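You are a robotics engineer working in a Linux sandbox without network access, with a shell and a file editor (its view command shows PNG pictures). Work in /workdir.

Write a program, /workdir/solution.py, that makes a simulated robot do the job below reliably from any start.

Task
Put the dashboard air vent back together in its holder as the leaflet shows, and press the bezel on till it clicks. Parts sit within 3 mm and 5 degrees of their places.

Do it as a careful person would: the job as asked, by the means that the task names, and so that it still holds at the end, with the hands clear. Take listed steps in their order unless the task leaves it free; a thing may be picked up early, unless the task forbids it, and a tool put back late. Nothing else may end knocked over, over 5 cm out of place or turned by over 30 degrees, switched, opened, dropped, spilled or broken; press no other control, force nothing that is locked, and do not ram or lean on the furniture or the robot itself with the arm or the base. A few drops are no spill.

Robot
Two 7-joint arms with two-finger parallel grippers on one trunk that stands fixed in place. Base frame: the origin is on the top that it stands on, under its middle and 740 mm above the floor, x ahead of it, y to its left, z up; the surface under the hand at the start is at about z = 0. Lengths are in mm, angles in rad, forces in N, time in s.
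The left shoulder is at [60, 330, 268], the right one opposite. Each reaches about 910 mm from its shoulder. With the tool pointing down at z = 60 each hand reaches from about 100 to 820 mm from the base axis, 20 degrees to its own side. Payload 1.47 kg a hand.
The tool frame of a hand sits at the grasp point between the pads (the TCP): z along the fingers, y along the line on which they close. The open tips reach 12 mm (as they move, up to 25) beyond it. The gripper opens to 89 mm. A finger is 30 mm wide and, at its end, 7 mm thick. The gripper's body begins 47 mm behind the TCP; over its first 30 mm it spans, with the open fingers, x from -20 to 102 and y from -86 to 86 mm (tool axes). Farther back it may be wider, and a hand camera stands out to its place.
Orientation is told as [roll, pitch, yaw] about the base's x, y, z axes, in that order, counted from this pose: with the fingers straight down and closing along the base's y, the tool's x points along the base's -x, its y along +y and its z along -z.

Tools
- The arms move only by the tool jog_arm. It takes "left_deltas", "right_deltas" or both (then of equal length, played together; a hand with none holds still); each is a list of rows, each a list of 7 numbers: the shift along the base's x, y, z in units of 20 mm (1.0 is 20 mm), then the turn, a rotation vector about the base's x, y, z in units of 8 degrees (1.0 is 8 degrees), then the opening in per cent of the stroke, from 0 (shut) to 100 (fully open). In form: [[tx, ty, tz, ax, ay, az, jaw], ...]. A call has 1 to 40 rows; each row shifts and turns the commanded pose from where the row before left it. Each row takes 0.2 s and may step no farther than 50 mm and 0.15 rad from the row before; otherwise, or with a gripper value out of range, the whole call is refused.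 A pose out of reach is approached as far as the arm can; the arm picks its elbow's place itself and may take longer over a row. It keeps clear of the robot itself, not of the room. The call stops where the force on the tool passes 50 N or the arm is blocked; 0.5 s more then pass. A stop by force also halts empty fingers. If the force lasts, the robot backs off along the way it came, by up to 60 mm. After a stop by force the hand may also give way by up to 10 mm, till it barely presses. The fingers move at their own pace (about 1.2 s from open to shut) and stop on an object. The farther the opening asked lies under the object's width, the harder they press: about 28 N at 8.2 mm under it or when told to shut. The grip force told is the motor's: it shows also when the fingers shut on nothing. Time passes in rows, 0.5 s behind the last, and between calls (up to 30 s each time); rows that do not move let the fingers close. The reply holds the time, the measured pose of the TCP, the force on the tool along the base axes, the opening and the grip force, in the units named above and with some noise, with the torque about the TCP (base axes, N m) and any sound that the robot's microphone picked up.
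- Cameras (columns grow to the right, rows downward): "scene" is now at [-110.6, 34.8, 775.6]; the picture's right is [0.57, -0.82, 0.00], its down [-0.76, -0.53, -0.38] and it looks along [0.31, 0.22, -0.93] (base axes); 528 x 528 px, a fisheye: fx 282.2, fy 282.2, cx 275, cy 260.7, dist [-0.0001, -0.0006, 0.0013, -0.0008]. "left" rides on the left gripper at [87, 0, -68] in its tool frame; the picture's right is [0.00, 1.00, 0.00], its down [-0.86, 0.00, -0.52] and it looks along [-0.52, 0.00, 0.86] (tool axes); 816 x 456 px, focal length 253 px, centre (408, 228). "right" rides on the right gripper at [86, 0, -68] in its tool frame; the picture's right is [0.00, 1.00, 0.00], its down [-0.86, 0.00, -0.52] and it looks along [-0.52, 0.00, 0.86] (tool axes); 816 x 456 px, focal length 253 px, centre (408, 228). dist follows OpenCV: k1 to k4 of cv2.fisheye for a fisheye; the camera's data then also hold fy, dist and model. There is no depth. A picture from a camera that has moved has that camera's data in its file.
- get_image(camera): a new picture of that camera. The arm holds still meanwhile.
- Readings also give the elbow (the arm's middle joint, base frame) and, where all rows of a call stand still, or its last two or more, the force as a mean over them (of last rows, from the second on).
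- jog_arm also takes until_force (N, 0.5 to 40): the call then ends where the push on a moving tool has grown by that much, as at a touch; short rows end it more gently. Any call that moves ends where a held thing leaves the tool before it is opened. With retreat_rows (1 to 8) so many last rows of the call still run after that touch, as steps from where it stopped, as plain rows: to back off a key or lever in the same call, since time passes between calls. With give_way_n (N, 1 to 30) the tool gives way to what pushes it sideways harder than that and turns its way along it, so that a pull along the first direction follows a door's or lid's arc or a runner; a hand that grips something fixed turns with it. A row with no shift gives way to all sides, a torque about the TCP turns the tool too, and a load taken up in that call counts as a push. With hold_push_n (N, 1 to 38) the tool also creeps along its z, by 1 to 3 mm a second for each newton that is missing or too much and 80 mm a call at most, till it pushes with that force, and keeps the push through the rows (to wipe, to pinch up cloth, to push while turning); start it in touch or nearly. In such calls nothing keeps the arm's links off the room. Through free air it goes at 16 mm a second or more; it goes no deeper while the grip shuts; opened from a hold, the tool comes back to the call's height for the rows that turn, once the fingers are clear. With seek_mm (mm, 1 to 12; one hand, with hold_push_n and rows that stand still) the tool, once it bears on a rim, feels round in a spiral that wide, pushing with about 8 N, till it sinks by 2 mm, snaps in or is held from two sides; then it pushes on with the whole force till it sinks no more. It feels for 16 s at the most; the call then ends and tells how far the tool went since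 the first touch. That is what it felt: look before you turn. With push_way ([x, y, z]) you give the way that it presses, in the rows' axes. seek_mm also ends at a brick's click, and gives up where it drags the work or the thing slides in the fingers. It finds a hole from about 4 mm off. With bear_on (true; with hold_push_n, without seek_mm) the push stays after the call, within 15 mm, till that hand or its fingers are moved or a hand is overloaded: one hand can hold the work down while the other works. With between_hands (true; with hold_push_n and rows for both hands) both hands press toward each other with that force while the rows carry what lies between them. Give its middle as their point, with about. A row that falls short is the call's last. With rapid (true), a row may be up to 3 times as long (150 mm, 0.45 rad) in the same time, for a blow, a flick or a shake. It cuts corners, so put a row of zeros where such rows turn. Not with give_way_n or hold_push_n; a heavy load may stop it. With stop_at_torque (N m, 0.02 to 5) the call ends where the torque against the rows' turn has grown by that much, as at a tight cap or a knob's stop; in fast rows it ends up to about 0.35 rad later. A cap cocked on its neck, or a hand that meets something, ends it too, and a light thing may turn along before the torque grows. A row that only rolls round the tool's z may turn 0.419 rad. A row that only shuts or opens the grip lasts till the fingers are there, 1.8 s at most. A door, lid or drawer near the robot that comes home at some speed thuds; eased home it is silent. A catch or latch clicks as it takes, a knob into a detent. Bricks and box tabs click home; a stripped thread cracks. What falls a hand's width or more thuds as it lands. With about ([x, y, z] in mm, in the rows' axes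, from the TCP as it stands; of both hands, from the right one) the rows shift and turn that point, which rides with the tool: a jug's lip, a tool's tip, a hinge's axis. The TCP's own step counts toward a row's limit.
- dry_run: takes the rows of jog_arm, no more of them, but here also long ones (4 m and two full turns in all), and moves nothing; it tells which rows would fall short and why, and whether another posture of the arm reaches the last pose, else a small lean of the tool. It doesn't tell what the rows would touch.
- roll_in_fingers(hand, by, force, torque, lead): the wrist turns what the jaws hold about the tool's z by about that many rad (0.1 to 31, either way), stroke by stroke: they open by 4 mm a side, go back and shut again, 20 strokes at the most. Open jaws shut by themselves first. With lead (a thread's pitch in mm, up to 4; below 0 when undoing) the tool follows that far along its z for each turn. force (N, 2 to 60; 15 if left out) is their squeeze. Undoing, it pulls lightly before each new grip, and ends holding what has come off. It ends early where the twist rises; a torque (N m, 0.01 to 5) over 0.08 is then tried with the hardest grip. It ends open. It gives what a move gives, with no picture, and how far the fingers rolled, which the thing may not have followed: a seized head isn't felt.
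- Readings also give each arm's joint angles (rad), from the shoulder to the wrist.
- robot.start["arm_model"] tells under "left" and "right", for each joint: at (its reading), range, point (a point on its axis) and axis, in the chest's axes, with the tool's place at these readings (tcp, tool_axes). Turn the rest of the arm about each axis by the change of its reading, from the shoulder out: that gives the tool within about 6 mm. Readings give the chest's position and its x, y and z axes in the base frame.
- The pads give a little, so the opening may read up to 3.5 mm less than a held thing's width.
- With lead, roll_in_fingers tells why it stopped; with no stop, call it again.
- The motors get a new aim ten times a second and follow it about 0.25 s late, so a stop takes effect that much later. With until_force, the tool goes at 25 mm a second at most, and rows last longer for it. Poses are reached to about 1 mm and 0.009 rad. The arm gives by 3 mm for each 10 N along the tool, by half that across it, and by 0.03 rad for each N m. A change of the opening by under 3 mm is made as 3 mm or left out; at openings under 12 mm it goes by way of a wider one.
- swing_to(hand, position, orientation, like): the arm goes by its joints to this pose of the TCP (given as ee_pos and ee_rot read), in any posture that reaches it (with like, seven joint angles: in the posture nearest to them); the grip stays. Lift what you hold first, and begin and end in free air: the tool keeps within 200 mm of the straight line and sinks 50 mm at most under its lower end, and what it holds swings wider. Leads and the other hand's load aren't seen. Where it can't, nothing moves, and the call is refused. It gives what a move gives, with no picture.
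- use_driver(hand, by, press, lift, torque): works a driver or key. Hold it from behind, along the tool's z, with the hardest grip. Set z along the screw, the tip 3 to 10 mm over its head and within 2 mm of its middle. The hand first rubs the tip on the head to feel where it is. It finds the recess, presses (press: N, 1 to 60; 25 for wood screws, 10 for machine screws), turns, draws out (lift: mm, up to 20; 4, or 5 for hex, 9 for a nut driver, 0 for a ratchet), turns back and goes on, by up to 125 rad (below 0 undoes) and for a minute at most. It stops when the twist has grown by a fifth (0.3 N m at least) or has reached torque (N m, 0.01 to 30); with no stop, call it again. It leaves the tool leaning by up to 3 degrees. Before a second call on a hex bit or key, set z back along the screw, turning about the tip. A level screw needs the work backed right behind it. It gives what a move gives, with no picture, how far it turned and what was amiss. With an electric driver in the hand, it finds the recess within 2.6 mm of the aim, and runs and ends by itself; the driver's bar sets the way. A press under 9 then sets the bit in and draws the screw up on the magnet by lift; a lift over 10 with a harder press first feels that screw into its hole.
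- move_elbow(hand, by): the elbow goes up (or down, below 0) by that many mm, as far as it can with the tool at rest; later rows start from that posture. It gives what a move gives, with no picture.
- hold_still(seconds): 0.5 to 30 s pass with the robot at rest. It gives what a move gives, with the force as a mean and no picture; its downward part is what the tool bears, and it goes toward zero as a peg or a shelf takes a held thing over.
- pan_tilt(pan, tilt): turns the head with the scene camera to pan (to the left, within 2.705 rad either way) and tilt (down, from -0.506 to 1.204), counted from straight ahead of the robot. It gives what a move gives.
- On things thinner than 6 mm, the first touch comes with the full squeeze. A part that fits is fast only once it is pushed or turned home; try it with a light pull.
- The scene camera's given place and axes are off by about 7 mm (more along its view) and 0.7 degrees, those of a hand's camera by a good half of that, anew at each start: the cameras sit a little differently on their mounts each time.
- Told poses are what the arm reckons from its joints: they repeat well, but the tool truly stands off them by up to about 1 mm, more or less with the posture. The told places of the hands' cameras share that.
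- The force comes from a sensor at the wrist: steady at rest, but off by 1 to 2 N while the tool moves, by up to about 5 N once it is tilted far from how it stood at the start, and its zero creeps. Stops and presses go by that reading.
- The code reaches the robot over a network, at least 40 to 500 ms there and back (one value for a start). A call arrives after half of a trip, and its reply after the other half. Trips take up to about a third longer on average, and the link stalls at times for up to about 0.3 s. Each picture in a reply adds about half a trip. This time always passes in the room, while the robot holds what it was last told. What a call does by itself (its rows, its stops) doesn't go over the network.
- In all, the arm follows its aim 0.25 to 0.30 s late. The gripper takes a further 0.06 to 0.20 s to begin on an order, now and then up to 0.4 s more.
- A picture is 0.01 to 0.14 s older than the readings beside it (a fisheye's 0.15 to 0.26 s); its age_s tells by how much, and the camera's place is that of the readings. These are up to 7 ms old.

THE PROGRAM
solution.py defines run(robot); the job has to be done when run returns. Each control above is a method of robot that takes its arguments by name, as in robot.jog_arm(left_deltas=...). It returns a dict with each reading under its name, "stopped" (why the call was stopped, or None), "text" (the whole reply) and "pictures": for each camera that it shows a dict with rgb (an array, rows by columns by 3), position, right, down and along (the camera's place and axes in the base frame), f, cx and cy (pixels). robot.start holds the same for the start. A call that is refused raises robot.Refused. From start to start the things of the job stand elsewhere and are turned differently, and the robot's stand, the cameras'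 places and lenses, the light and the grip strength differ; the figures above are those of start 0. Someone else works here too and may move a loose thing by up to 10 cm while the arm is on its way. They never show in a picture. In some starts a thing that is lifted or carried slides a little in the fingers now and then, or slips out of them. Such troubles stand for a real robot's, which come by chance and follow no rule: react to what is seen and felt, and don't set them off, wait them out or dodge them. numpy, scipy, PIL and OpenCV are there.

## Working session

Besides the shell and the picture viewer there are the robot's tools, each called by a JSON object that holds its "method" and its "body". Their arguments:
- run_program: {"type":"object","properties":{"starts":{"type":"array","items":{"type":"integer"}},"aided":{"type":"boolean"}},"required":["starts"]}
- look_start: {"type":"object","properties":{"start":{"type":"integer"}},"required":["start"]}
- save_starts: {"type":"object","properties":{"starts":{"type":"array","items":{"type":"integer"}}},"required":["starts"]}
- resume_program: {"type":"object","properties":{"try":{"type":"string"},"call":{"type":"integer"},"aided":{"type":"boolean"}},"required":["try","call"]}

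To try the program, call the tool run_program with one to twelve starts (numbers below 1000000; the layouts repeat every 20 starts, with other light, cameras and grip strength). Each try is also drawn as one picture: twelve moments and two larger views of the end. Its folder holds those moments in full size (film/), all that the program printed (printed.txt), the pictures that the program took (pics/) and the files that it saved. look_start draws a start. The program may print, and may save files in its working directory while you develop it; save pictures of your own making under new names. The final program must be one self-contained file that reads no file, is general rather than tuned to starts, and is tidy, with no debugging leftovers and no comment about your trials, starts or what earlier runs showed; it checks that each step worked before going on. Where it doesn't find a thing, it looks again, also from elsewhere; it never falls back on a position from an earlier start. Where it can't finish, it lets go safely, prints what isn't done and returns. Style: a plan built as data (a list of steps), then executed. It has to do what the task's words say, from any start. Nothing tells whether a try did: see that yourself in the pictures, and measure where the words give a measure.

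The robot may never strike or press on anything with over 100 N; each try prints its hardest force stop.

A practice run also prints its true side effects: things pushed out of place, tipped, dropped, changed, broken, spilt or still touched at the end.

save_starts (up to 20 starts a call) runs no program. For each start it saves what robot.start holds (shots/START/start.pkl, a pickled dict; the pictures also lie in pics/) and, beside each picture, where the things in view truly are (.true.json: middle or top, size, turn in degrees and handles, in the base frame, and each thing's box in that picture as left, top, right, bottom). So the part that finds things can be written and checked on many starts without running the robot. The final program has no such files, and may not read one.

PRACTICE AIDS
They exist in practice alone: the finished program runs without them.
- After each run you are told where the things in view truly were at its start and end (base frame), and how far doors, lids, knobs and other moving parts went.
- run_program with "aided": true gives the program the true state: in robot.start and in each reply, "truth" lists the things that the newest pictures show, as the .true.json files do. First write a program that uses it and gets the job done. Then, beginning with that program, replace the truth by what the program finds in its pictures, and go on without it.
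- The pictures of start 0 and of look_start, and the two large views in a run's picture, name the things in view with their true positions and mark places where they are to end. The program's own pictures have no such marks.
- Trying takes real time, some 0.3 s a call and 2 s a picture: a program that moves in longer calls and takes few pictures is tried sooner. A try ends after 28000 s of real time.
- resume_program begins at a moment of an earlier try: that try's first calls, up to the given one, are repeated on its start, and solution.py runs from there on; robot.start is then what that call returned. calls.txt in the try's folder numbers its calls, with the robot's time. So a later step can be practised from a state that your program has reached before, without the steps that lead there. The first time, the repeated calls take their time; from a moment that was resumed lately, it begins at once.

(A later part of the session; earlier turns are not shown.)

```bash
cd /workdir && ls && wc -l src/*.py shim.py && cat build.sh && cat src/a_geometry.py
```

```text
aided1.py
aided2.py
base1.py
build.sh
c_left.npy
c_right.npy
ds.py
kin.py
lib0.py
lib1.py
m1.py
m2.py
m3.py
m4.py
m4b.py
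m5.py
mont.py
mounts.pkl
pg.py
pics
runs
shim.py
shots
solution.py
src
start0
summ.py
sw.py
sw2.py
t0.py
t1.py
t2.py
t3.py
t4.py
t5.py
vw.py
z1.py
z2.py
z3.py
z4.py
z5.py
z6.py
  261 src/a_geometry.py
  146 src/b_vision.py
   57 src/c_find.py
  118 src/d_arm.py
  241 src/e_job.py
   58 shim.py
  881 total
#!/bin/sh
# usage: build.sh [extra files...]
cd /workdir; cat src/[a-z]_*.py "$@" > solution.py; python3 -c "import solution" && wc -l solution.py
"""Puts a dashboard air vent together: two vanes, six slats, the thumb wheel and the bezel.

Lengths are in mm, angles in rad, forces in N. A pose is a 4 x 4 matrix in the base frame.
A part's x runs along it, its y is the way the fingers close on it and its z points up.
A hand's frame has its origin at the TCP, z pointing up the fingers and the camera on its -x side.
"""
import math
from dataclasses import dataclass

import cv2
import numpy as np
from scipy.optimize import least_squares
from scipy.spatial.transform import Rotation
from scipy.stats import qmc

PI = math.pi


# ---------------------------------------------------------------- poses and shapes

def pose_of(position=(0, 0, 0), yaw=0.0, pitch=0.0, roll=0.0):
    pose = np.eye(4)
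    pose[:3, :3] = Rotation.from_euler("xyz", [roll, pitch, yaw]).as_matrix()
    pose[:3, 3] = position
    return pose


def nudge(step):
    """The pose made of a shift step[:3] and a rotation vector step[3:]."""
    pose = pose_of(step[:3])
    pose[:3, :3] = Rotation.from_rotvec(step[3:]).as_matrix()
    return pose


def place_of(pose, points=(0, 0, 0)):
    return np.asarray(points, float) @ pose[:3, :3].T + pose[:3, 3]


def local(pose, points):
    return (np.asarray(points, float) - pose[:3, 3]) @ pose[:3, :3]


def yaw_of(pose):
    return math.atan2(pose[1, 0], pose[0, 0])


def turned(pose, yaw):
    """The pose after a turn about the vertical through its origin."""
    return pose_of(pose[:3, 3], yaw) @ pose_of(-pose[:3, 3]) @ pose


def distance(pose, other):
    return float(np.linalg.norm(pose[:2, 3] - other[:2, 3]))


def nearest(angle, reference, period=2 * PI):
    return angle + period * round((reference - angle) / period)


def unit(vectors):
    return vectors / (np.linalg.norm(vectors, axis=-1, keepdims=True) + 1e-12)


def prism(outline, axis, low, high):
    """The two rings of corners of a convex outline that is drawn out along an axis."""
    return np.array([np.insert(np.array(outline, float), axis, end, axis=1) for end in (low, high)])


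def box(x0, x1, y0, y1, z0, z1):
    return prism([(x0, y0), (x1, y0), (x1, y1), (x0, y1)], 2, z0, z1)


def rod(axis, low, high, radius, height=0.0, sides=12):
    turn = np.linspace(0, 2 * PI, sides, endpoint=False)
    return prism(np.c_[radius * np.cos(turn), height + radius * np.sin(turn)], axis, low, high)


class Shape:
    """A union of convex prisms, with points sampled along its edges."""

    def __init__(self, prisms, spacing=2.0):
        self.prisms, self.solids, samples = prisms, [], []
        for low, high in prisms:
            count, middle = len(low), (low.mean(0) + high.mean(0)) / 2
            axis = unit(high[0] - low[0])
            sides = unit(np.cross(np.roll(low, -1, 0) - low, axis))
            sides *= np.sign(sides[0] @ (low[0] - middle))
            normals = np.vstack([sides, -axis, axis])
            self.solids.append((normals, (normals * np.vstack([low, low[0], high[0]])).sum(1)))
            for i in range(count):
                j = (i + 1) % count
                for a, b, faces in ((low[i], low[j], (sides[i], -axis)), (high[i], high[j], (sides[i], axis)),
                                    (low[j], high[j], (sides[i], sides[j]))):
                    pieces = math.ceil(np.linalg.norm(b - a) / spacing)
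                    samples += [(a + (b - a) * (k + 0.5) / pieces, unit(b - a), *faces) for k in range(pieces)]
        samples = np.array(samples)
        touching = sum((samples[:, 0] @ normals.T < offsets + 0.05).all(1) for normals, offsets in self.solids)
        self.points, self.tangents, self.face_a, self.face_b = samples[touching == 1].transpose(1, 0, 2)

    def hides(self, points, eye):
        """Which of the points lie behind this shape, all in its own frame."""
        hidden = np.zeros(len(points), bool)
        for normals, offsets in self.solids:
            outside = points @ normals.T - offsets + 0.2
            closing = (points - eye) @ normals.T + 1e-9
            enter = np.where(closing > 0, outside / closing, 0).max(1)
            leave = np.where(closing < 0, outside / closing, 1).min(1)
            hidden |= np.maximum(enter, 0) < np.minimum(leave, 1)
        return hidden

    def edges_seen(self, eye):
        """Points and tangents of the creases and outlines that face an eye in the shape's frame."""
        front_a, front_b = (((eye - self.points) * face).sum(1) > 0 for face in (self.face_a, self.face_b))
        crease = (self.face_a * self.face_b).sum(1) < 0.5
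        seen = (front_a != front_b) | (front_a & crease)
        seen[seen] = ~self.hides(self.points[seen], eye)
        return self.points[seen], self.tangents[seen]


# ---------------------------------------------------------------- the vent

RIM = 82.0                                  # height of the housing's walls
SLAT_NOTCHES = [37.5 - 21 * k for k in range(6)]


def notched_wall(axis, low, high, half_length, notches):
    """A wall between low and high along an axis, with chamfered notches (place, height of floor)."""
    prisms, start, start_chamfer = [], -half_length, 0.0
    for place, floor in sorted(notches) + [(half_length + 2.6, None)]:
        end, chamfer = place - 2.6, 1.5 if floor else 0.0
        tooth = [(start, 20), (end, 20), (end, RIM - 1.5), (end - chamfer, RIM),
                 (start + start_chamfer, RIM), (start, RIM - 1.5)]
        prisms.append(prism(tooth, axis, low, high))
        if floor:
            prisms.append(prism([(end, 20), (end + 5.2, 20), (end + 5.2, floor), (end, floor)], axis, low, high))
        start, start_chamfer = end + 5.2, chamfer
    return prisms


def housing_shape():
    slats, vanes, wheel = [(x, 72) for x in SLAT_NOTCHES], [(-11, 48), (11, 48)], [(0, 72)]
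    return Shape(notched_wall(1, 23, 27, 83, slats) + notched_wall(1, -27, -23, 83, slats)
                 + notched_wall(0, -83, -78, 23, vanes) + notched_wall(0, 48, 54, 23, vanes + wheel)
                 + notched_wall(0, 78, 83, 23, wheel), 2.5)


def blade_shape(half_length, pin_end):
    aerofoil = [(-1.0, -11), (1.0, -11), (1.7, 5), (1.25, 11), (-1.25, 11), (-1.7, 5)]
    return Shape([prism(aerofoil, 0, -half_length, half_length),
                  rod(0, half_length, pin_end, 2.2, 4), rod(0, -pin_end, -half_length, 2.2, 4)], 1.0)


def wheel_shape():
    return Shape([rod(1, -6, 6, 18.1, sides=24), rod(1, -11.2, 11.2, 4), rod(1, -15, 15, 2)], 1.5)


def bezel_shape():
    def bar(axis, half_length, a, b):
        return prism([(a, 0), (b, 0), (b, 6), (b - 1, 7), (a + 1, 7), (a, 6)], axis, -half_length, half_length)

    bars = [bar(0, 85.3, 21, 30), bar(0, 85.3, -30, -21), bar(1, 21, -86, -74), bar(1, 21, 74, 86), bar(1, 21, 46, 58)]
    skirt = [box(-86, 86, 28, 30, -6.5, 0), box(-86, 86, -30, -28, -6.5, 0),
             box(-86, -84, -28, 28, -6.5, 0), box(84, 86, -28, 28, -6.5, 0)]
    return Shape(bars + skirt, 2.5)


def finger_length(opening):
    """How far the fingertips reach beyond the TCP."""
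    return float(np.interp(opening, [0, 25, 60, 89], [23.5, 23.0, 19.0, 12.0]))


def finger_shape(opening):
    gap, tip = opening / 2 - 2, -finger_length(opening) - 1
    outline = [(gap, tip), (gap + 10, tip), (gap + 22, tip + 45), (gap + 24, 47), (gap, 47)]
    return Shape([prism([(side * y, z) for y, z in outline], 0, -13, 13) for side in (-1, 1)], 50)


def pale(rgb):
    return np.log(rgb.min(-1) + 20)


def dark(rgb):
    return -np.log(rgb.max(-1) + 20)


def red(rgb):
    return np.log(rgb[..., 0] + 20) - np.log(rgb[..., 1:].max(-1) + 20)


@dataclass
class Rest:
    """A way in which a thing lies about, and how to pick it out in a picture."""
    height: float       # of the thing's origin
    roll: float
    face: float         # height of the face that the probes lie on
    probes: list        # pairs of patches (x, y, half length, half width): in the thing's paint, and not in it
    yaws: int           # how many directions are tried in half a turn
    twins: tuple        # turns that look the same to the probes
    slack: tuple


def blade_rests(half_length):
    third, yaws = half_length / 3 - 1, round(1.3 * half_length + 10)
    middles, ends = (-2 * third, 0, 2 * third), (-half_length - 11, half_length + 11)
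    on_edge = [([(x, 0, third, 0.5)], [(x, -4, third, 1), (x, 4, third, 1)]) for x in middles]
    on_edge += [([(x, 0, third, 0.5)], [(end, y, 3, 1)]) for x, end in zip(middles[::2], ends) for y in (-3, 0, 3)]
    on_face = [([(x, y, third, 3)], [(x, 3 * y, third, 2)]) for x in middles for y in (-5, 5)]
    on_face += [([(0, 0, 3 * third, 8)], [(x, 0, 3, 8)]) for x in ends]
    return [Rest(15, 0, 26, on_edge, yaws, (0,), (7, 3, 0, 0, 0, 0.06)),
            Rest(6, PI / 2, 7, on_face, yaws // 2, (0, PI), (7, 0, 5, 0, 0.15, 0))]


@dataclass
class Kind:
    """A kind of thing: how it looks and, for a part, how it is held and put in."""
    name: str
    shape: Shape
    paint: object
    rests: list
    symmetry: float = PI        # the least turn about z that leaves it the same
    width: float = 0            # between the fingers
    opening: float = 0          # of the fingers on their way round it
    depth: float = 0            # from the TCP down to its middle
    slide: tuple = ()           # how far it may sit off that in the fingers
    tight: int = 0              # the axis along which it has the least play in the housing
    entered: float = 0          # with its middle this low it is past everything that it can catch on
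    let_go: float = 0           # and it is not taken lower than this


def blade_kind(name, half_length, slide):
    return Kind(name, blade_shape(half_length, half_length + 3.9), pale, blade_rests(half_length),
                width=3.1, opening=13, depth=25.5, slide=slide, entered=79, let_go=75)


def housing_kind():
    around = [(0, -45, 83, 15), (0, 45, 83, 15), (-100, 0, 15, 27), (100, 0, 15, 27)]
    rest = Rest(0, 0, RIM, [([(0, 0, 83, 27)], around)], 36, (0, PI), (22, 22, 6, 0, 0, 0.1))
    return Kind("housing", housing_shape(), dark, [rest], 2 * PI)


def wheel_kind():
    probes = [([(0, 0, 12, 12)], [(x, y, 6, 6)]) for x, y in ((36, 0), (-36, 0), (0, 36), (0, -36))]
    rests = [Rest(22, 0, 22, probes, 1, tuple(np.arange(6) * PI / 6), (7, 7, 0, 0, 0, 0.3)),
             Rest(17, 1.06, 17, probes, 1, tuple(np.arange(8) * PI / 4), (7, 5, 5, 0.1, 0.35, 0.2))]
    return Kind("thumb wheel", wheel_shape(), red, rests, width=12, opening=22, depth=31,
                slide=(1, 1.5, 9, 0, 0, 0), tight=1, entered=80, let_go=72)


def bezel_kind():
    probes = [([(0, y, 80, 3)], [(0, 0, 40, 6), (0, 1.8 * y, 80, 3)]) for y in (-25, 25)]
    probes += [([(x, 0, 4, 25)], [(0, 0, 40, 6), (1.3 * x, 0, 4, 25)]) for x in (-80, 80)]
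    rest = Rest(11, 0, 18, probes, 45, (0, PI), (8, 6, 0, 0, 0, 0.05))
    return Kind("bezel", bezel_shape(), dark, [rest], 2 * PI, width=60, opening=68, depth=17.5,
                slide=(3, 1.5, 9, 0.01, 0.06, 0.012), entered=89.5, let_go=81.5)


HOUSING, WHEEL, BEZEL = housing_kind(), wheel_kind(), bezel_kind()
VANE = blade_kind("vane", 62, (2, 1.5, 0, 0, 0, 0.012))
SLAT = blade_kind("slat", 22.2, (0, 1.5, 0, 0, 0, 0))
```

```bash
cd /workdir && cat src/b_vision.py src/c_find.py
```

```text
# ---------------------------------------------------------------- seeing

class View:
    """A picture of a hand camera; mount is that camera's correction, shared by all its pictures."""

    def __init__(self, picture, mount, hand_pose, opening):
        self.rgb = np.asarray(picture["rgb"], np.float32)
        self.tones = cv2.GaussianBlur(np.sqrt(self.rgb + 8), (0, 0), 0.7)
        axes = np.array([picture["right"], picture["down"], picture["along"]], float).T
        self.told = pose_of(picture["position"])
        self.told[:3, :3] = Rotation.from_matrix(axes).as_matrix()
        self.focal, self.centre = picture["f"], np.array([picture["cx"], picture["cy"]]) - 0.5
        self.mount, self.hand_pose = mount, hand_pose
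        self.screens = [(finger_shape(opening), hand_pose)]

    def camera(self):
        return self.told @ nudge(self.mount)

    def pixels(self, points):
        seen = local(self.camera(), points)
        return self.focal * seen[..., :2] / np.maximum(seen[..., 2:], 1) + self.centre

    def in_sight(self, points):
        """Which points lie in the picture, clear of the gripper's body and of known things."""
        u, v = self.pixels(points).T
        clear = (u > 4) & (u < self.rgb.shape[1] - 5) & (v > 4) & (v < 0.9 * self.rgb.shape[0])
        for shape, pose in self.screens:
            clear[clear] = ~shape.hides(local(pose, points[clear]), local(pose, self.camera()[:3, 3]))
        return clear

    def edges(self, shape, pose):
        """The shape's visible edge points, in its own frame, and their normals in the picture."""
        points, tangents = shape.edges_seen(local(pose, self.camera()[:3, 3]))
        run = self.pixels(place_of(pose, points + 0.1 * tangents)) - self.pixels(place_of(pose, points))
        keep = self.in_sight(place_of(pose, points)) & (np.linalg.norm(run, axis=1) > 0.04)
        return points[keep], unit(run[keep])[:, ::-1] * [-1, 1]

    def contrast(self, pixels, normals, gap=0.7):
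        """The strength of the picture's edge across the normals, at a grid of pixels."""
        ahead, behind = (cv2.remap(self.tones, (pixels + side * normals).astype(np.float32), None, cv2.INTER_LINEAR)
                         for side in (gap, -gap))
        return np.linalg.norm(ahead - behind, axis=-1)

    def match(self, shape, pose, reach):
        """For each visible edge point: itself, its normal, the picture's edge nearest to it, and a weight."""
        points, normals = self.edges(shape, pose)
        if not len(points):
            return points, normals, normals, np.zeros(0)
        pixels, steps = self.pixels(place_of(pose, points)), np.arange(-reach - 0.5, reach + 0.6, 0.5)
        line = pixels[:, None] + steps[:, None] * normals[:, None]
        strength = self.contrast(line, normals[:, None])
        before, here, after = strength[:, :-2], strength[:, 1:-1], strength[:, 2:]
        peaks = np.where((here >= before) & (here > after) & (here > 0.2), here / (here + 1.0), 0)
        best = (np.arange(len(points)), (peaks * np.exp(-(steps[1:-1] / reach) ** 2)).argmax(1))
        bend = np.minimum(before[best] - 2 * here[best] + after[best], -1e-6)
        offset = steps[1:-1][best[1]] + np.clip(0.25 * (before[best] - after[best]) / bend, -0.25, 0.25)
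        return points, normals, pixels + offset[:, None] * normals, peaks[best]

    def misfit(self, matches, pose):
        points, normals, found, _ = matches
        return ((self.pixels(place_of(pose, points)) - found) * normals).sum(1)


SCATTER = 2 * qmc.Sobol(6, seed=0).random(2048) - 1


def align(views, shape, pose, slack):
    """The pose within slack (three shifts, three turns, in the shape's frame) that lies best on the edges."""
    sights = []
    for view in views:
        points, normals = view.edges(shape, pose)
        every = len(points) // 250 + 1
        if len(points):
            sights.append((view, points[::every], normals[::every]))
    if not sights:
        return pose
    steps = np.zeros((1, 6))
    for spread, gap, kept in ((1.0, 2.0, 8), (0.3, 1.2, 4), (0.1, 0.7, 1)):
        steps = np.clip(np.repeat(steps, len(SCATTER) // len(steps), 0) + spread * SCATTER * slack, -slack, slack)
        turns = Rotation.from_rotvec(steps[:, 3:]).as_matrix()
        score = 0
        for view, points, normals in sights:
            moved = points @ turns.transpose(0, 2, 1) + steps[:, None, :3]
            strength = view.contrast(view.pixels(place_of(pose, moved)), normals, gap)
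            rarity = (normals @ np.linalg.inv(normals.T @ normals + np.eye(2)) * normals).sum(1)
            score = score + strength / (strength + 2.0) @ rarity
        steps = steps[np.argsort(-score)[:kept]]
    return pose @ nudge(steps[0])


def refine(views, shape, pose, slack):
    """Draws a nearly right pose onto the edges; also gives the share of the shape's edges that are found."""
    slack = np.array(slack, float)
    free = np.diag(slack)[slack > 0]
    for reach in (2.5, 1.5, 1.5):
        matches = [view.match(shape, pose, reach) for view in views]
        weights = np.concatenate([match[3] for match in matches])
        if len(weights) < 12:
            return pose, 0.0

        def misses(x):
            return np.concatenate([view.misfit(match, pose @ nudge(x @ free)) for view, match in zip(views, matches)])

        x = least_squares(lambda x: np.r_[misses(x) * weights, 0.5 * x], np.zeros(len(free)),
                          loss="cauchy", f_scale=0.4, max_nfev=8).x
        support = np.mean((np.abs(misses(x)) < 0.8) & (weights > 0.25))
        pose = pose @ nudge(x @ free)
    return pose, float(support)


def fit(views, shape, pose, slack):
    return refine(views, shape, align(views, shape, pose, np.array(slack, float)), slack)


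def clearest(fits):
    return max(fits, key=lambda one: one[1])


MOUNT_SLACK = np.array([3, 3, 5, 0.008, 0.008, 0.008])


def calibrate(views, shape, pose):
    """Corrects the views' camera mount so that they all show the level shape in one place; gives that place."""
    mount = views[0].mount
    matches = []
    for view in views:
        own, _ = fit([view], shape, pose, (12, 12, 10, 0, 0, 0.03))
        own, support = fit([view], shape, own, (3, 3, 3, 0.02, 0.02, 0.02))
        if support < 0.5:
            return None
        matches.append(view.match(shape, own, 1.5))

    def placed(x):
        return pose @ pose_of((x[6], x[7], 0), x[8] / 100)

    def misses(x):
        mount[:] = x[:6] * MOUNT_SLACK
        wobble = x[9:].reshape(-1, 3)
        return np.concatenate([view.misfit(match, pose_of(0.4 * shift) @ placed(x)) * match[3]
                               for view, match, shift in zip(views, matches, wobble)] + [x[:6], x[9:]])

    x = least_squares(misses, np.zeros(9 + 3 * len(views)), max_nfev=15).x
    mount[:] = x[:6] * MOUNT_SLACK
    return placed(x)


def paint_map(view, paint, centre, height, radius):
    """How strongly a level square round a centre shows a paint, at 1 mm a pixel."""
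    image = paint(cv2.GaussianBlur(view.rgb, (0, 0), 0.6))
    neutral = float(np.median(image))
    image[int(0.9 * len(image)):] = neutral
    for shape, pose in view.screens:
        for corners in shape.prisms:
            outline = view.pixels(place_of(pose, corners.reshape(-1, 3))).clip(-4000, 4000)
            cv2.fillConvexPoly(image, cv2.convexHull(outline.astype(np.int32)), neutral)
    steps = np.arange(-radius, radius + 1.0)
    x, y = np.meshgrid(centre[0] + steps, centre[1] + steps)
    pixels = view.pixels(np.dstack([x, y, np.full_like(x, height)])).astype(np.float32)
    return cv2.remap(image, pixels, None, cv2.INTER_LINEAR, borderValue=neutral)


def hunches(view, paint, rest, centre, radius, count):
    """Rough poses within a radius of a centre where all of a rest's probes show the paint."""
    half = radius + int(max(abs(x) + length for _, outer in rest.probes for x, _, length, _ in outer))
    plan = paint_map(view, paint, centre, rest.face, half)
    best, best_yaw = np.full(plan.shape, -np.inf), np.zeros(plan.shape)
    for yaw in np.arange(rest.yaws) * PI / rest.yaws:
        turn = cv2.getRotationMatrix2D((half, half), math.degrees(yaw), 1)
        turned = cv2.warpAffine(plan, turn, plan.shape, borderMode=cv2.BORDER_REPLICATE)

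        def mean(patches):
            return sum(np.roll(cv2.blur(turned, (2 * int(length) + 1, 2 * int(width) + 1)), (-int(y), -int(x)), (0, 1))
                       for x, y, length, width in patches) / len(patches)

        response = np.min([mean(inner) - mean(outer) for inner, outer in rest.probes], axis=0)
        response = cv2.warpAffine(response, turn, plan.shape, flags=cv2.INTER_LINEAR | cv2.WARP_INVERSE_MAP)
        best_yaw[response > best] = yaw
        best = np.maximum(best, response)
    y, x = np.mgrid[-half:half + 1, -half:half + 1]
    best[np.hypot(x, y) > radius] = 0
    found = []
    while len(found) < count and best.max() > 0.12:
        at = np.unravel_index(best.argmax(), best.shape)
        found.append(pose_of((centre[0] + x[at], centre[1] + y[at], rest.height), best_yaw[at]))
        best[np.hypot(x - x[at], y - y[at]) < 14] = 0
    return found


def detect(view, kind, centre, radius, count):
    """Things of a kind that a picture shows within a radius of a centre, as (pose, support), the clearest first."""
    found = []
    for rest in kind.rests:
        for rough in hunches(view, kind.paint, rest, centre, radius, count):
            pose, _ = clearest(fit([view], kind.shape, rough @ pose_of(yaw=twin, roll=rest.roll), rest.slack)
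                               for twin in rest.twins)
            found.append(clearest(refine([view], kind.shape, turned(pose, turn), rest.slack) for turn in (0, PI)))
    distinct = []
    for pose, support in sorted(found, key=lambda one: -one[1]):
        if support > 0.35 and all(distance(pose, other) > 20 for other, _ in distinct):
            distinct.append((pose, support))
    return distinct
```

```bash
cd /workdir && cat src/d_arm.py src/e_job.py shim.py
```

```text
# ---------------------------------------------------------------- moving

WIDE = 88.7             # the fingers' full opening
CARRY = 148.0           # at this height of the TCP a held part clears everything
LOOK = 135.0            # and at this one the empty fingers do
EASY_YAW = -2.0         # both wrists have room to either side of it


class Trouble(Exception):
    """Something did not go as it should."""


def stance(x, y, z, yaw, pitch=0.0, roll=0.0):
    """Where a hand is to be; the yaw counts whole turns of the wrist."""
    return np.array([x, y, z, yaw, pitch, roll], float)


def hand_pose(state):
    return pose_of(state[:3], *state[3:])


class Arm:
    def __init__(self, robot, side, base, rest):
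        self.robot, self.side, self.base, self.rest = robot, side, np.array(base, float), rest
        self.reply, self.opening = robot.start, WIDE
        self.mount, self.calibrated = np.zeros(6), False
        self.load = None            # the width of what the fingers are to be holding
        self.aim = self.state(0.0)

    def read(self, name):
        return np.array(self.reply[f"{self.side}_{name}"], float)

    def state(self, yaw_near=None):
        roll, pitch, yaw = self.read("ee_rot")
        return stance(*self.read("ee_pos"), nearest(yaw, self.aim[3] if yaw_near is None else yaw_near), pitch, roll)

    def pose(self):
        return hand_pose(self.state())

    def rows(self, start, end, step):
        """Rows from one stance to another, on an arc that keeps its distance from the arm's own base."""
        def polar(state):
            x, y = state[:2] - self.base
            return np.r_[math.hypot(x, y), math.atan2(y, x), state[2:]]

        a, b = polar(start), polar(end)
        length = np.linalg.norm((b - a)[:3] * [1, max(a[0], b[0]), 1])
        way = np.linspace(a, b, 1 + math.ceil(max(length / step, np.linalg.norm((b - a)[3:]) / 0.14, 1)))
        way[:, :2] = self.base + way[:, :1] * np.c_[np.cos(way[:, 1]), np.sin(way[:, 1])]
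        turns = Rotation.from_euler("xyz", way[:, :2:-1])
        spins = np.degrees((turns[1:] * turns[:-1].inv()).as_rotvec()) / 8
        return np.c_[np.diff(way[:, :3], axis=0) / 20, spins, np.full(len(spins), self.jaw())].tolist()

    def jaw(self):
        return min(100.0, 100 * self.opening / WIDE)

    def jog(self, rows, **options):
        self.reply = self.robot.jog_arm(**{f"{self.side}_deltas": rows}, **options)

    def reaches(self, *stances):
        """Whether the arm could follow straight lines through these stances."""
        way = [self.aim, *stances]
        rows = [row for start, end in zip(way, way[1:]) for row in self.rows(start, end, 60)]
        return len(rows) > 40 or "every row" in self.robot.dry_run(**{f"{self.side}_deltas": rows})["text"]

    def go(self, target, step=40.0, touch=None):
        """Moves toward a stance, with touch only until something pushes back; tells whether it got there."""
        rows, halfway = self.rows(self.aim, target, step), (self.aim[3] + target[3]) / 2
        for first in range(0, len(rows), 40):
            self.jog(rows[first:first + 40], **({"until_force": touch} if touch else {}))
            if self.reply["stopped"]:
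                break
        now = self.state(halfway)
        arrived = not self.reply["stopped"] and "out of reach" not in self.reply["text"]
        self.aim = target.copy() if arrived and np.linalg.norm((now - target)[:3]) < 3.5 else now
        if self.load and abs(self.read("width") - self.load) > 1 + 0.2 * self.load:
            self.load = None
            raise Trouble("the part slipped out of the fingers")
        return arrived

    def touched(self):
        return "force" in (self.reply["stopped"] or "")

    def move(self, target, step=40.0):
        """Moves to a stance through free air."""
        for _ in range(2):
            if self.go(target, step) or np.abs((self.aim - target) * [1, 1, 1, 50, 50, 50]).max() < 3:
                return
        raise Trouble(f"the {self.side} hand cannot get to {np.round(target[:3])}")

    def rise(self, height, step=20.0):
        if self.aim[2] < height - 1:
            self.move(np.r_[self.aim[:2], height, self.aim[3:]], step)

    def travel(self, target, opening=None):
        """Goes up, across and down to a stance; the fingers take a new opening on the way across."""
        self.rise(CARRY if self.load else LOOK)
        self.opening = self.opening if opening is None else opening
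        self.move(np.r_[target[:2], max(target[2], self.aim[2] if self.aim[2] > 250 or self.load else LOOK), target[3:]])
        if self.aim[2] > target[2] + 1:
            self.move(target, 15)

    def corrected(self, target, gain=0.7):
        """A stance shifted against the error with which the arm now follows its aim."""
        return target + gain * (self.aim - self.state()) * [1, 1, 1, 1, 0, 0]

    def grip(self, opening):
        self.opening = opening
        self.jog([[0, 0, 0, 0, 0, 0, self.jaw()]])
        return float(self.read("width"))

    def look(self, screens=()):
        picture = self.robot.get_image(camera=self.side)["pictures"][self.side]
        view = View(picture, self.mount, self.pose(), float(self.read("width")))
        view.screens += screens
        return view


# ---------------------------------------------------------------- the job

HOUSING_LOOKOUTS = [stance(230, 40, 270, 0), stance(280, 180, 270, -PI / 2), stance(280, -130, 270, -PI / 2)]
PART_LOOKOUTS = {"left": [(0, 230), (0, 370), (70, 110), (-40, 100)],
                 "right": [(10, -270), (10, -130), (60, -400), (-40, -40)]}
RETRIES = [0, 1.2, -1.2, 2.4, -2.4, 3.6, -3.6]


class Job:
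    def __init__(self, robot):
        self.robot = robot
        self.arms = {"left": Arm(robot, "left", (60, 330), stance(230, 520, 200, -PI / 2)),
                     "right": Arm(robot, "right", (60, -330), stance(280, -170, 200, -PI / 2))}
        self.housing = None
        self.fitted = []            # (kind, pose in the housing) of the parts that are in

    # -------- getting ready

    def unfold_left_arm(self):
        """Brings the left arm into the posture in which it can work close to its own base."""
        arm, target = self.arms["left"], stance(113.5, 523, 170, -PI / 2)
        arm.move(stance(167, 715, 220, 0))
        arm.reply = self.robot.swing_to(hand="left", position=target[:3].tolist(), orientation=[0, 0, target[3]],
                                        like=[-0.4, -0.45, -0.66, 2.56, 2.81, -0.97, -2.39])
        arm.aim = arm.state(target[3])
        arm.travel(arm.rest)

    def find_housing(self):
        arm = self.arms["right"]
        self.arms["left"].travel(self.arms["left"].rest)
        for lookout in HOUSING_LOOKOUTS:
            arm.travel(lookout)
            for pose, support in detect(arm.look(), HOUSING, lookout[:2], 260, 2):
                if support > 0.6:
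                    self.housing = pose_of((*pose[:2, 3], 0), yaw_of(pose))
                    return
        raise Trouble("the housing is nowhere to be seen")

    def take_turn(self, side):
        """Sends the other hand out of the way; the first time, calibrates this hand's camera on the housing."""
        for other in self.arms.values():
            if other.side != side and np.linalg.norm((other.aim - other.rest)[:3]) > 5:
                other.travel(other.rest, WIDE)
        arm = self.arms[side]
        if not arm.calibrated:
            x, y, yaw = *self.housing[:2, 3], nearest(yaw_of(self.housing), EASY_YAW, PI)
            views = []
            for spot in (stance(x + 20, y + 70 * np.sign(arm.base[1]), 200, yaw), stance(x, y, LOOK, yaw),
                         stance(x - 15, y, LOOK, yaw - PI / 2), stance(x, y, LOOK, yaw - PI)):
                if arm.reaches(spot):
                    arm.travel(spot, WIDE)
                    views.append(arm.look())
            housing = calibrate(views, HOUSING.shape, self.housing) if len(views) > 1 else None
            if housing is None:
                arm.mount[:] = 0
                self.find_housing()
                raise Trouble("the housing was not where it had been seen")
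            self.housing, arm.calibrated = housing, True
        return arm

    # -------- looking

    def screens(self):
        return [(HOUSING.shape, self.housing)] + [(kind.shape, self.housing @ seat) for kind, seat in self.fitted]

    def see_housing(self, view):
        """Measures the housing anew, since it has play in its holder; tells whether it is still about there."""
        pose, support = fit([view], HOUSING.shape, self.housing, (3, 3, 0, 0, 0, 0.02))
        if support > 0.5:
            self.housing = pose
        return support > 0.5

    def search(self, arm, kind):
        """Finds a loose part and leaves the hand over it."""
        for dx, dy in PART_LOOKOUTS[arm.side]:
            spot = self.housing[:2, 3] + (dx, dy) - arm.base
            spot = arm.base + spot * max(1, 190 / np.linalg.norm(spot))
            arm.travel(stance(*spot, 200, -PI / 2), WIDE)
            for rough, _ in detect(arm.look(self.screens()[:1]), kind, spot + (0, 30), 170, 4)[:3]:
                over = stance(*rough[:2, 3], LOOK, nearest(yaw_of(rough), EASY_YAW, PI))
                arm.opening = kind.opening
                arm.go(over)
                for pose, support in detect(arm.look(self.screens()[:1]), kind, rough[:2, 3], 25, 2):
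                    if support > 0.55:
                        return pose
        raise Trouble(f"no loose {kind.name} is to be seen")

    # -------- handling

    def pick(self, arm, kind, part):
        """Takes an upright part; gives its pose in the hand."""
        yaw = nearest(yaw_of(part), EASY_YAW, PI)
        arm.move(stance(*part[:2, 3], part[2, 3] + kind.depth + 27, yaw), 20)
        seen, support = fit([arm.look(self.screens()[:1])], kind.shape, part, (3, 3, 0, 0, 0, 0.03))
        if support < 0.45:
            raise Trouble(f"the {kind.name} is no longer where it was seen")
        yaw = nearest(yaw_of(seen), yaw, PI)
        away = local(pose_of((*arm.base, 0), yaw), seen[:3, 3])
        for lean in (0, 0.05, 0.1, 0.15):
            tilt = (3 * lean * np.sign(away[0]), 0) if kind is WHEEL else (0, -lean * np.sign(away[1]))
            axis = pose_of(yaw=yaw, pitch=tilt[0], roll=tilt[1])[:3, 2]
            grasp = arm.corrected(stance(*(seen[:3, 3] + kind.depth * axis), yaw, *tilt))
            before, beyond = grasp + np.r_[20 * axis, 0, 0, 0], grasp - np.r_[3 * axis, 0, 0, 0]
            if arm.reaches(before, beyond):
                break
        else:
            raise Trouble(f"the {kind.name} is out of reach")
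        if lean:
            arm.move(before, 8)
        if not arm.go(grasp, 4, touch=4):
            raise Trouble(f"the fingers did not get round the {kind.name}")
        offset = local(arm.pose(), seen[:3, 3])
        if abs(arm.grip(0) - kind.width) > 1.5:
            arm.grip(kind.opening)
            raise Trouble(f"the fingers did not close on the {kind.name}")
        arm.load = kind.width
        arm.move(before, 7)
        arm.move(np.r_[before[:2], CARRY, yaw, 0, 0], 20)
        return pose_of((offset[0], 0, offset[2]), nearest(yaw_of(seen) - yaw, 0, PI) * 0 + PI * round((yaw_of(seen) - yaw) / PI))

    def hand_for(self, kind, held, seat, height):
        """The stance that brings a held part over its seat, with its middle at a height."""
        goal = self.housing @ seat
        yaw = nearest(yaw_of(goal) - yaw_of(held), EASY_YAW - 0.3, kind.symmetry)
        return stance(*((*goal[:2, 3], height) - place_of(pose_of(yaw=yaw), held[:3, 3])), yaw)

    def insert(self, arm, kind, held, seat):
        """Lowers a held part into its seat, feeling along its tight way where it catches, and lets go."""
        arm.travel(self.hand_for(kind, held, seat, 112))
        view = arm.look()
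        pose, support = fit([view], kind.shape, view.hand_pose @ held, kind.slide)
        if support > 0.35:
            held = np.linalg.inv(view.hand_pose) @ pose
        view.screens.append((kind.shape, view.hand_pose @ held))
        if not self.see_housing(view):
            raise Trouble("the housing was not where it had been seen")
        way = np.r_[(self.housing @ seat)[:3, kind.tight], 0, 0, 0]

        def lower(shift):
            for height, step, gain in ((kind.entered + 9, 4, 0.7), (kind.let_go, 2, 0.5)):
                if not arm.go(arm.corrected(self.hand_for(kind, held, seat, height) + shift * way, gain), step, touch=3):
                    break
            return place_of(arm.pose(), held[:3, 3])[2]

        heights = {}
        for shift in RETRIES:
            heights[shift] = lower(shift)
            if heights[shift] < kind.entered:
                break
            arm.rise(arm.aim[2] + 14, 8)
        else:
            lower(min(heights, key=heights.get))
        arm.load = None
        arm.grip(kind.width + 3 + kind.width / 9)
        arm.rise(arm.aim[2] + 12, 6)

    def inspect(self, arm, kind, seat):
        """Looks at a seat along it and across it; gives the pose in the housing of the part there, or None."""
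        goal = self.housing @ seat
        along = nearest(yaw_of(goal), EASY_YAW - 0.3, PI)
        views = []
        for yaw, ahead in ((along, 0), (nearest(along + PI / 2, EASY_YAW - 0.3, PI), 22)):
            arm.travel(stance(*(goal[:2, 3] + ahead * np.array([math.cos(yaw), math.sin(yaw)])), LOOK + 3, yaw), WIDE)
            views.append(arm.look())
        if kind is not BEZEL:
            self.see_housing(views[-1])
        for view in views:
            view.screens += self.screens()
        pose, support = fit(views, kind.shape, self.housing @ seat, (1.5, 1.5, 2, 0.1, 0.04, 0.03))
        return np.linalg.inv(self.housing) @ pose if support > 0.5 else None

    def fit_part(self, kind, side, seat):
        for _ in range(5):
            try:
                arm = self.take_turn(side)
                held = self.pick(arm, kind, self.search(arm, kind))
                self.insert(arm, kind, held, seat)
                self.inspect(arm, kind, seat)
                self.fitted.append((kind, seat))
                return
            except Trouble as trouble:
                print(f"{trouble}; trying again")
        raise Trouble(f"the {kind.name} would not go in")

    def press_bezel(self):
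        """Presses with the open fingertips on the bezel's long bars, harder and harder until it clicks."""
        arm = self.take_turn("right")
        x, y, yaw = *self.housing[:2, 3], nearest(yaw_of(self.housing) - 1.017, EASY_YAW, PI)
        arm.travel(stance(x, y, 112, yaw), WIDE)
        if arm.go(arm.corrected(stance(x, y, 98, yaw)), 2, touch=3):
            raise Trouble("the fingers found no bezel to press")
        slip, clicked = np.zeros(2), False
        for force in (10, 16, 21, 26, 30, 34, 38):
            rows = [[*(slip / 40).tolist(), 0, 0, 0, 0, 100]] * 2 + [[0, 0, 0, 0, 0, 0, 100]] * 5
            arm.jog(rows, hold_push_n=force)
            clicked = "heard: snap" in arm.reply["text"]
            if clicked or arm.reply["stopped"]:
                break
            slip = 0.3 * arm.read("wrist_force")[:2]
        arm.aim = arm.state()
        arm.rise(LOOK, 8)
        if not clicked:
            raise Trouble("the bezel did not click")

    def clear_hands(self):
        for arm in self.arms.values():
            arm.travel(arm.rest, WIDE)


# ---------------------------------------------------------------- the plan

@dataclass
class Step:
    title: str
    action: object
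    arguments: tuple = ()


PLAN = [
    Step("unfold the left arm", Job.unfold_left_arm),
    Step("find the housing in its holder", Job.find_housing),
    *[Step(f"lay in vane {n}", Job.fit_part, (VANE, "right", pose_of((-15, y, 46))))
      for n, y in enumerate((11, -11), 1)],
    *[Step(f"lay in slat {n}", Job.fit_part, (SLAT, "left", pose_of((SLAT_NOTCHES[k], 0, 70), PI / 2)))
      for n, k in enumerate((0, 5, 1, 4, 2, 3), 1)],
    Step("lay in the thumb wheel", Job.fit_part, (WHEEL, "right", pose_of((66, 0, 74), PI / 2))),
    Step("lay the bezel on, its small window over the wheel", Job.fit_part, (BEZEL, "right", pose_of((0, 0, 85)))),
    Step("press the bezel on till it clicks", Job.press_bezel),
    Step("take the hands clear", Job.clear_hands),
]


def run(robot):
    job = Job(robot)
    for number, step in enumerate(PLAN):
        try:
            step.action(job, *step.arguments)
        except (Trouble, robot.Refused) as trouble:
            print(f"Stopped: {trouble}. Not done: " + "; ".join(left.title for left in PLAN[number:]))
            return
        print(f"Done: {step.title}")


# ======== development shim
import pickle as _pk, time as _tm, traceback as _tb
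np.set_printoptions(precision=1, suppress=True, linewidth=200)
_OUT, _LOG, _ST = [], [], dict(truth=None, t=0, n=0)
def say(*a): _OUT.append('%6.1f ' % _ST['t'] + ' '.join(str(x) for x in a))
_print = print
def print(*a): say('##', *a); (_print(*a) if not str(a[0]).startswith('Done') else None)
def _P(p): return '%s y%.1f p%.1f r%.1f' % (p[:3, 3], *np.degrees(Rotation.from_matrix(p[:3, :3]).as_euler('xyz'))[::-1])
def _near(name, p):
    T = [t for t in _ST['truth'] or [] if name.split()[-1] in t['name']]
    if not T: return ''
    t = min(T, key=lambda t: np.linalg.norm(np.array(t['centre']) - p[:3, 3]))
    return '| true %s y%s t%s' % (t['centre'], t['yaw'], t.get('tilt'))
class _Robot:
    def __init__(s, r): s._r = r; s.start = r.start; s.Refused = r.Refused
    def __getattr__(s, name):
        def call(**k):
            r = getattr(s._r, name)(**k); _ST['n'] += 1
            if r.get('truth') is not None: _ST['truth'] = r['truth']
            _ST['t'] = r.get('time_s') or _ST['t']
            if name == 'dry_run':
                if 'every row' not in r['text']: say('    dry', r['text'][:170].replace('\n', ' '))
            else:
                for l in r.get('text', '').split('\n'):
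                    if any(w in l for w in ('reach', 'heard', 'stopped in')) and 'as was asked' not in l: say('    ! call', _ST['n'], l[:150])
            return r
        return call
_look = Arm.look
def _look2(s, *a):
    v = _look(s, *a); _LOG.append(dict(told=v.told, focal=v.focal, centre=v.centre, mount=s.mount, hand_pose=v.hand_pose, opening=float(s.read('width')), side=s.side, truth=_ST['truth'], call=_ST['n'], where=_tb.extract_stack()[-2].name, housing=_ST['job'].housing))
    v.id = len(_LOG) - 1; return v
Arm.look = _look2
_KINDS = {id(k.shape): k.name for k in (HOUSING, WHEEL, BEZEL, VANE, SLAT)}
_fit, _detect, _go, _grip, _cal, _init = fit, detect, Arm.go, Arm.grip, calibrate, Job.__init__
def fit(views, shape, pose, slack):
    r = _fit(views, shape, pose, slack); w = _tb.extract_stack()[-2].name
    if w not in ('<genexpr>', '<listcomp>', 'detect', 'calibrate'): say('  fit', w, [v.id for v in views], _KINDS.get(id(shape)), 'moved', local(pose, r[0][:3, 3]), _P(r[0]), 's%.2f' % r[1], _near(_KINDS.get(id(shape), '?'), r[0]))
    return r
def detect(view, kind, *a):
    r = _detect(view, kind, *a); say('  detect', view.id, kind.name, '; '.join('%s s%.2f' % (_P(p), s) for p, s in r[:4]), _near(kind.name, r[0][0]) if r else ''); return r
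def calibrate(views, *a):
    r = _cal(views, *a); say('  calibrate', len(views), views[0].mount * [1, 1, 1, 57, 57, 57], r is not None and _P(r)); return r
def _go2(s, target, step=40.0, touch=None):
    r = _go(s, target, step, touch)
    if touch: say('    feel', 'ok' if r else 'STOP', s.state()[:3], 'err', (s.state() - target)[:3], 'F', s.read('wrist_force'))
    return r
def _grip2(s, o): r = _grip(s, o); say('    grip call', _ST['n'], round(o, 1), '->', r, 'q', s.read('joint angles')); return r
def _init2(s, r): _init(s, r); _ST['job'] = s
Arm.go, Arm.grip, Job.__init__ = _go2, _grip2, _init2
_run = run
def run(robot):
    try: _run(_Robot(robot))
    except Exception: say(_tb.format_exc()); _print(_tb.format_exc())
    finally:
        say('END', [(t['name'][-5:], t['centre'], t.get('tilt')) for t in _ST['truth'] or [] if 'tilt' in t])
        open('out.txt', 'w').write('\n'.join(_OUT) + '\n'); _pk.dump(_LOG, open('log.pkl', 'wb'))
```

```bash
cd /workdir && ls runs | tail; grep -n "##" runs/014_start16/out.txt | head -40; echo; grep -n "##" runs/014_start2/out.txt | head -40
```

```text
013_start16
013_start17
013_start19
013_start3
013_start5
013_start8
014_start10
014_start16
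014_start2
014_start3
1:   8.6 ## Done: unfold the left arm
3:  13.1 ## Done: find the housing in its holder
17:  63.5 ## Done: lay in vane 1
30:  95.0 ## the right hand cannot get to [167. 264. 138.]; trying again
35: 108.1 ## the fingers did not get round the vane; trying again
40: 121.7 ## the fingers did not get round the vane; trying again
48: 141.0 ## the fingers did not close on the vane; trying again
56: 160.7 ## the fingers did not close on the vane; trying again
57: 160.7 ## Stopped: the vane would not go in. Not done: lay in vane 2; lay in slat 1; lay in slat 2; lay in slat 3; lay in slat 4; lay in slat 5; lay in slat 6; lay in the thumb wheel; lay the bezel on, its small window over the wheel; press the bezel on till it clicks; take the hands clear

1:   8.2 ## Done: unfold the left arm
3:  12.7 ## Done: find the housing in its holder
17:  61.2 ## Done: lay in vane 1
30:  92.7 ## Done: lay in vane 2
44: 140.7 ## Done: lay in slat 1
59: 175.1 ## Done: lay in slat 2
74: 208.5 ## Done: lay in slat 3
87: 237.4 ## Done: lay in slat 4
100: 267.5 ## Done: lay in slat 5
114: 297.3 ## Done: lay in slat 6
127: 338.2 ## Done: lay in the thumb wheel
135: 356.2 ## the fingers did not get round the bezel; trying again
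140: 367.1 ## the fingers did not get round the bezel; trying again
145: 377.4 ## the fingers did not get round the bezel; trying again
157: 406.8 ## Done: lay the bezel on, its small window over the wheel
160: 418.8 ## Done: press the bezel on till it clicks
161: 423.8 ## Done: take the hands clear
```

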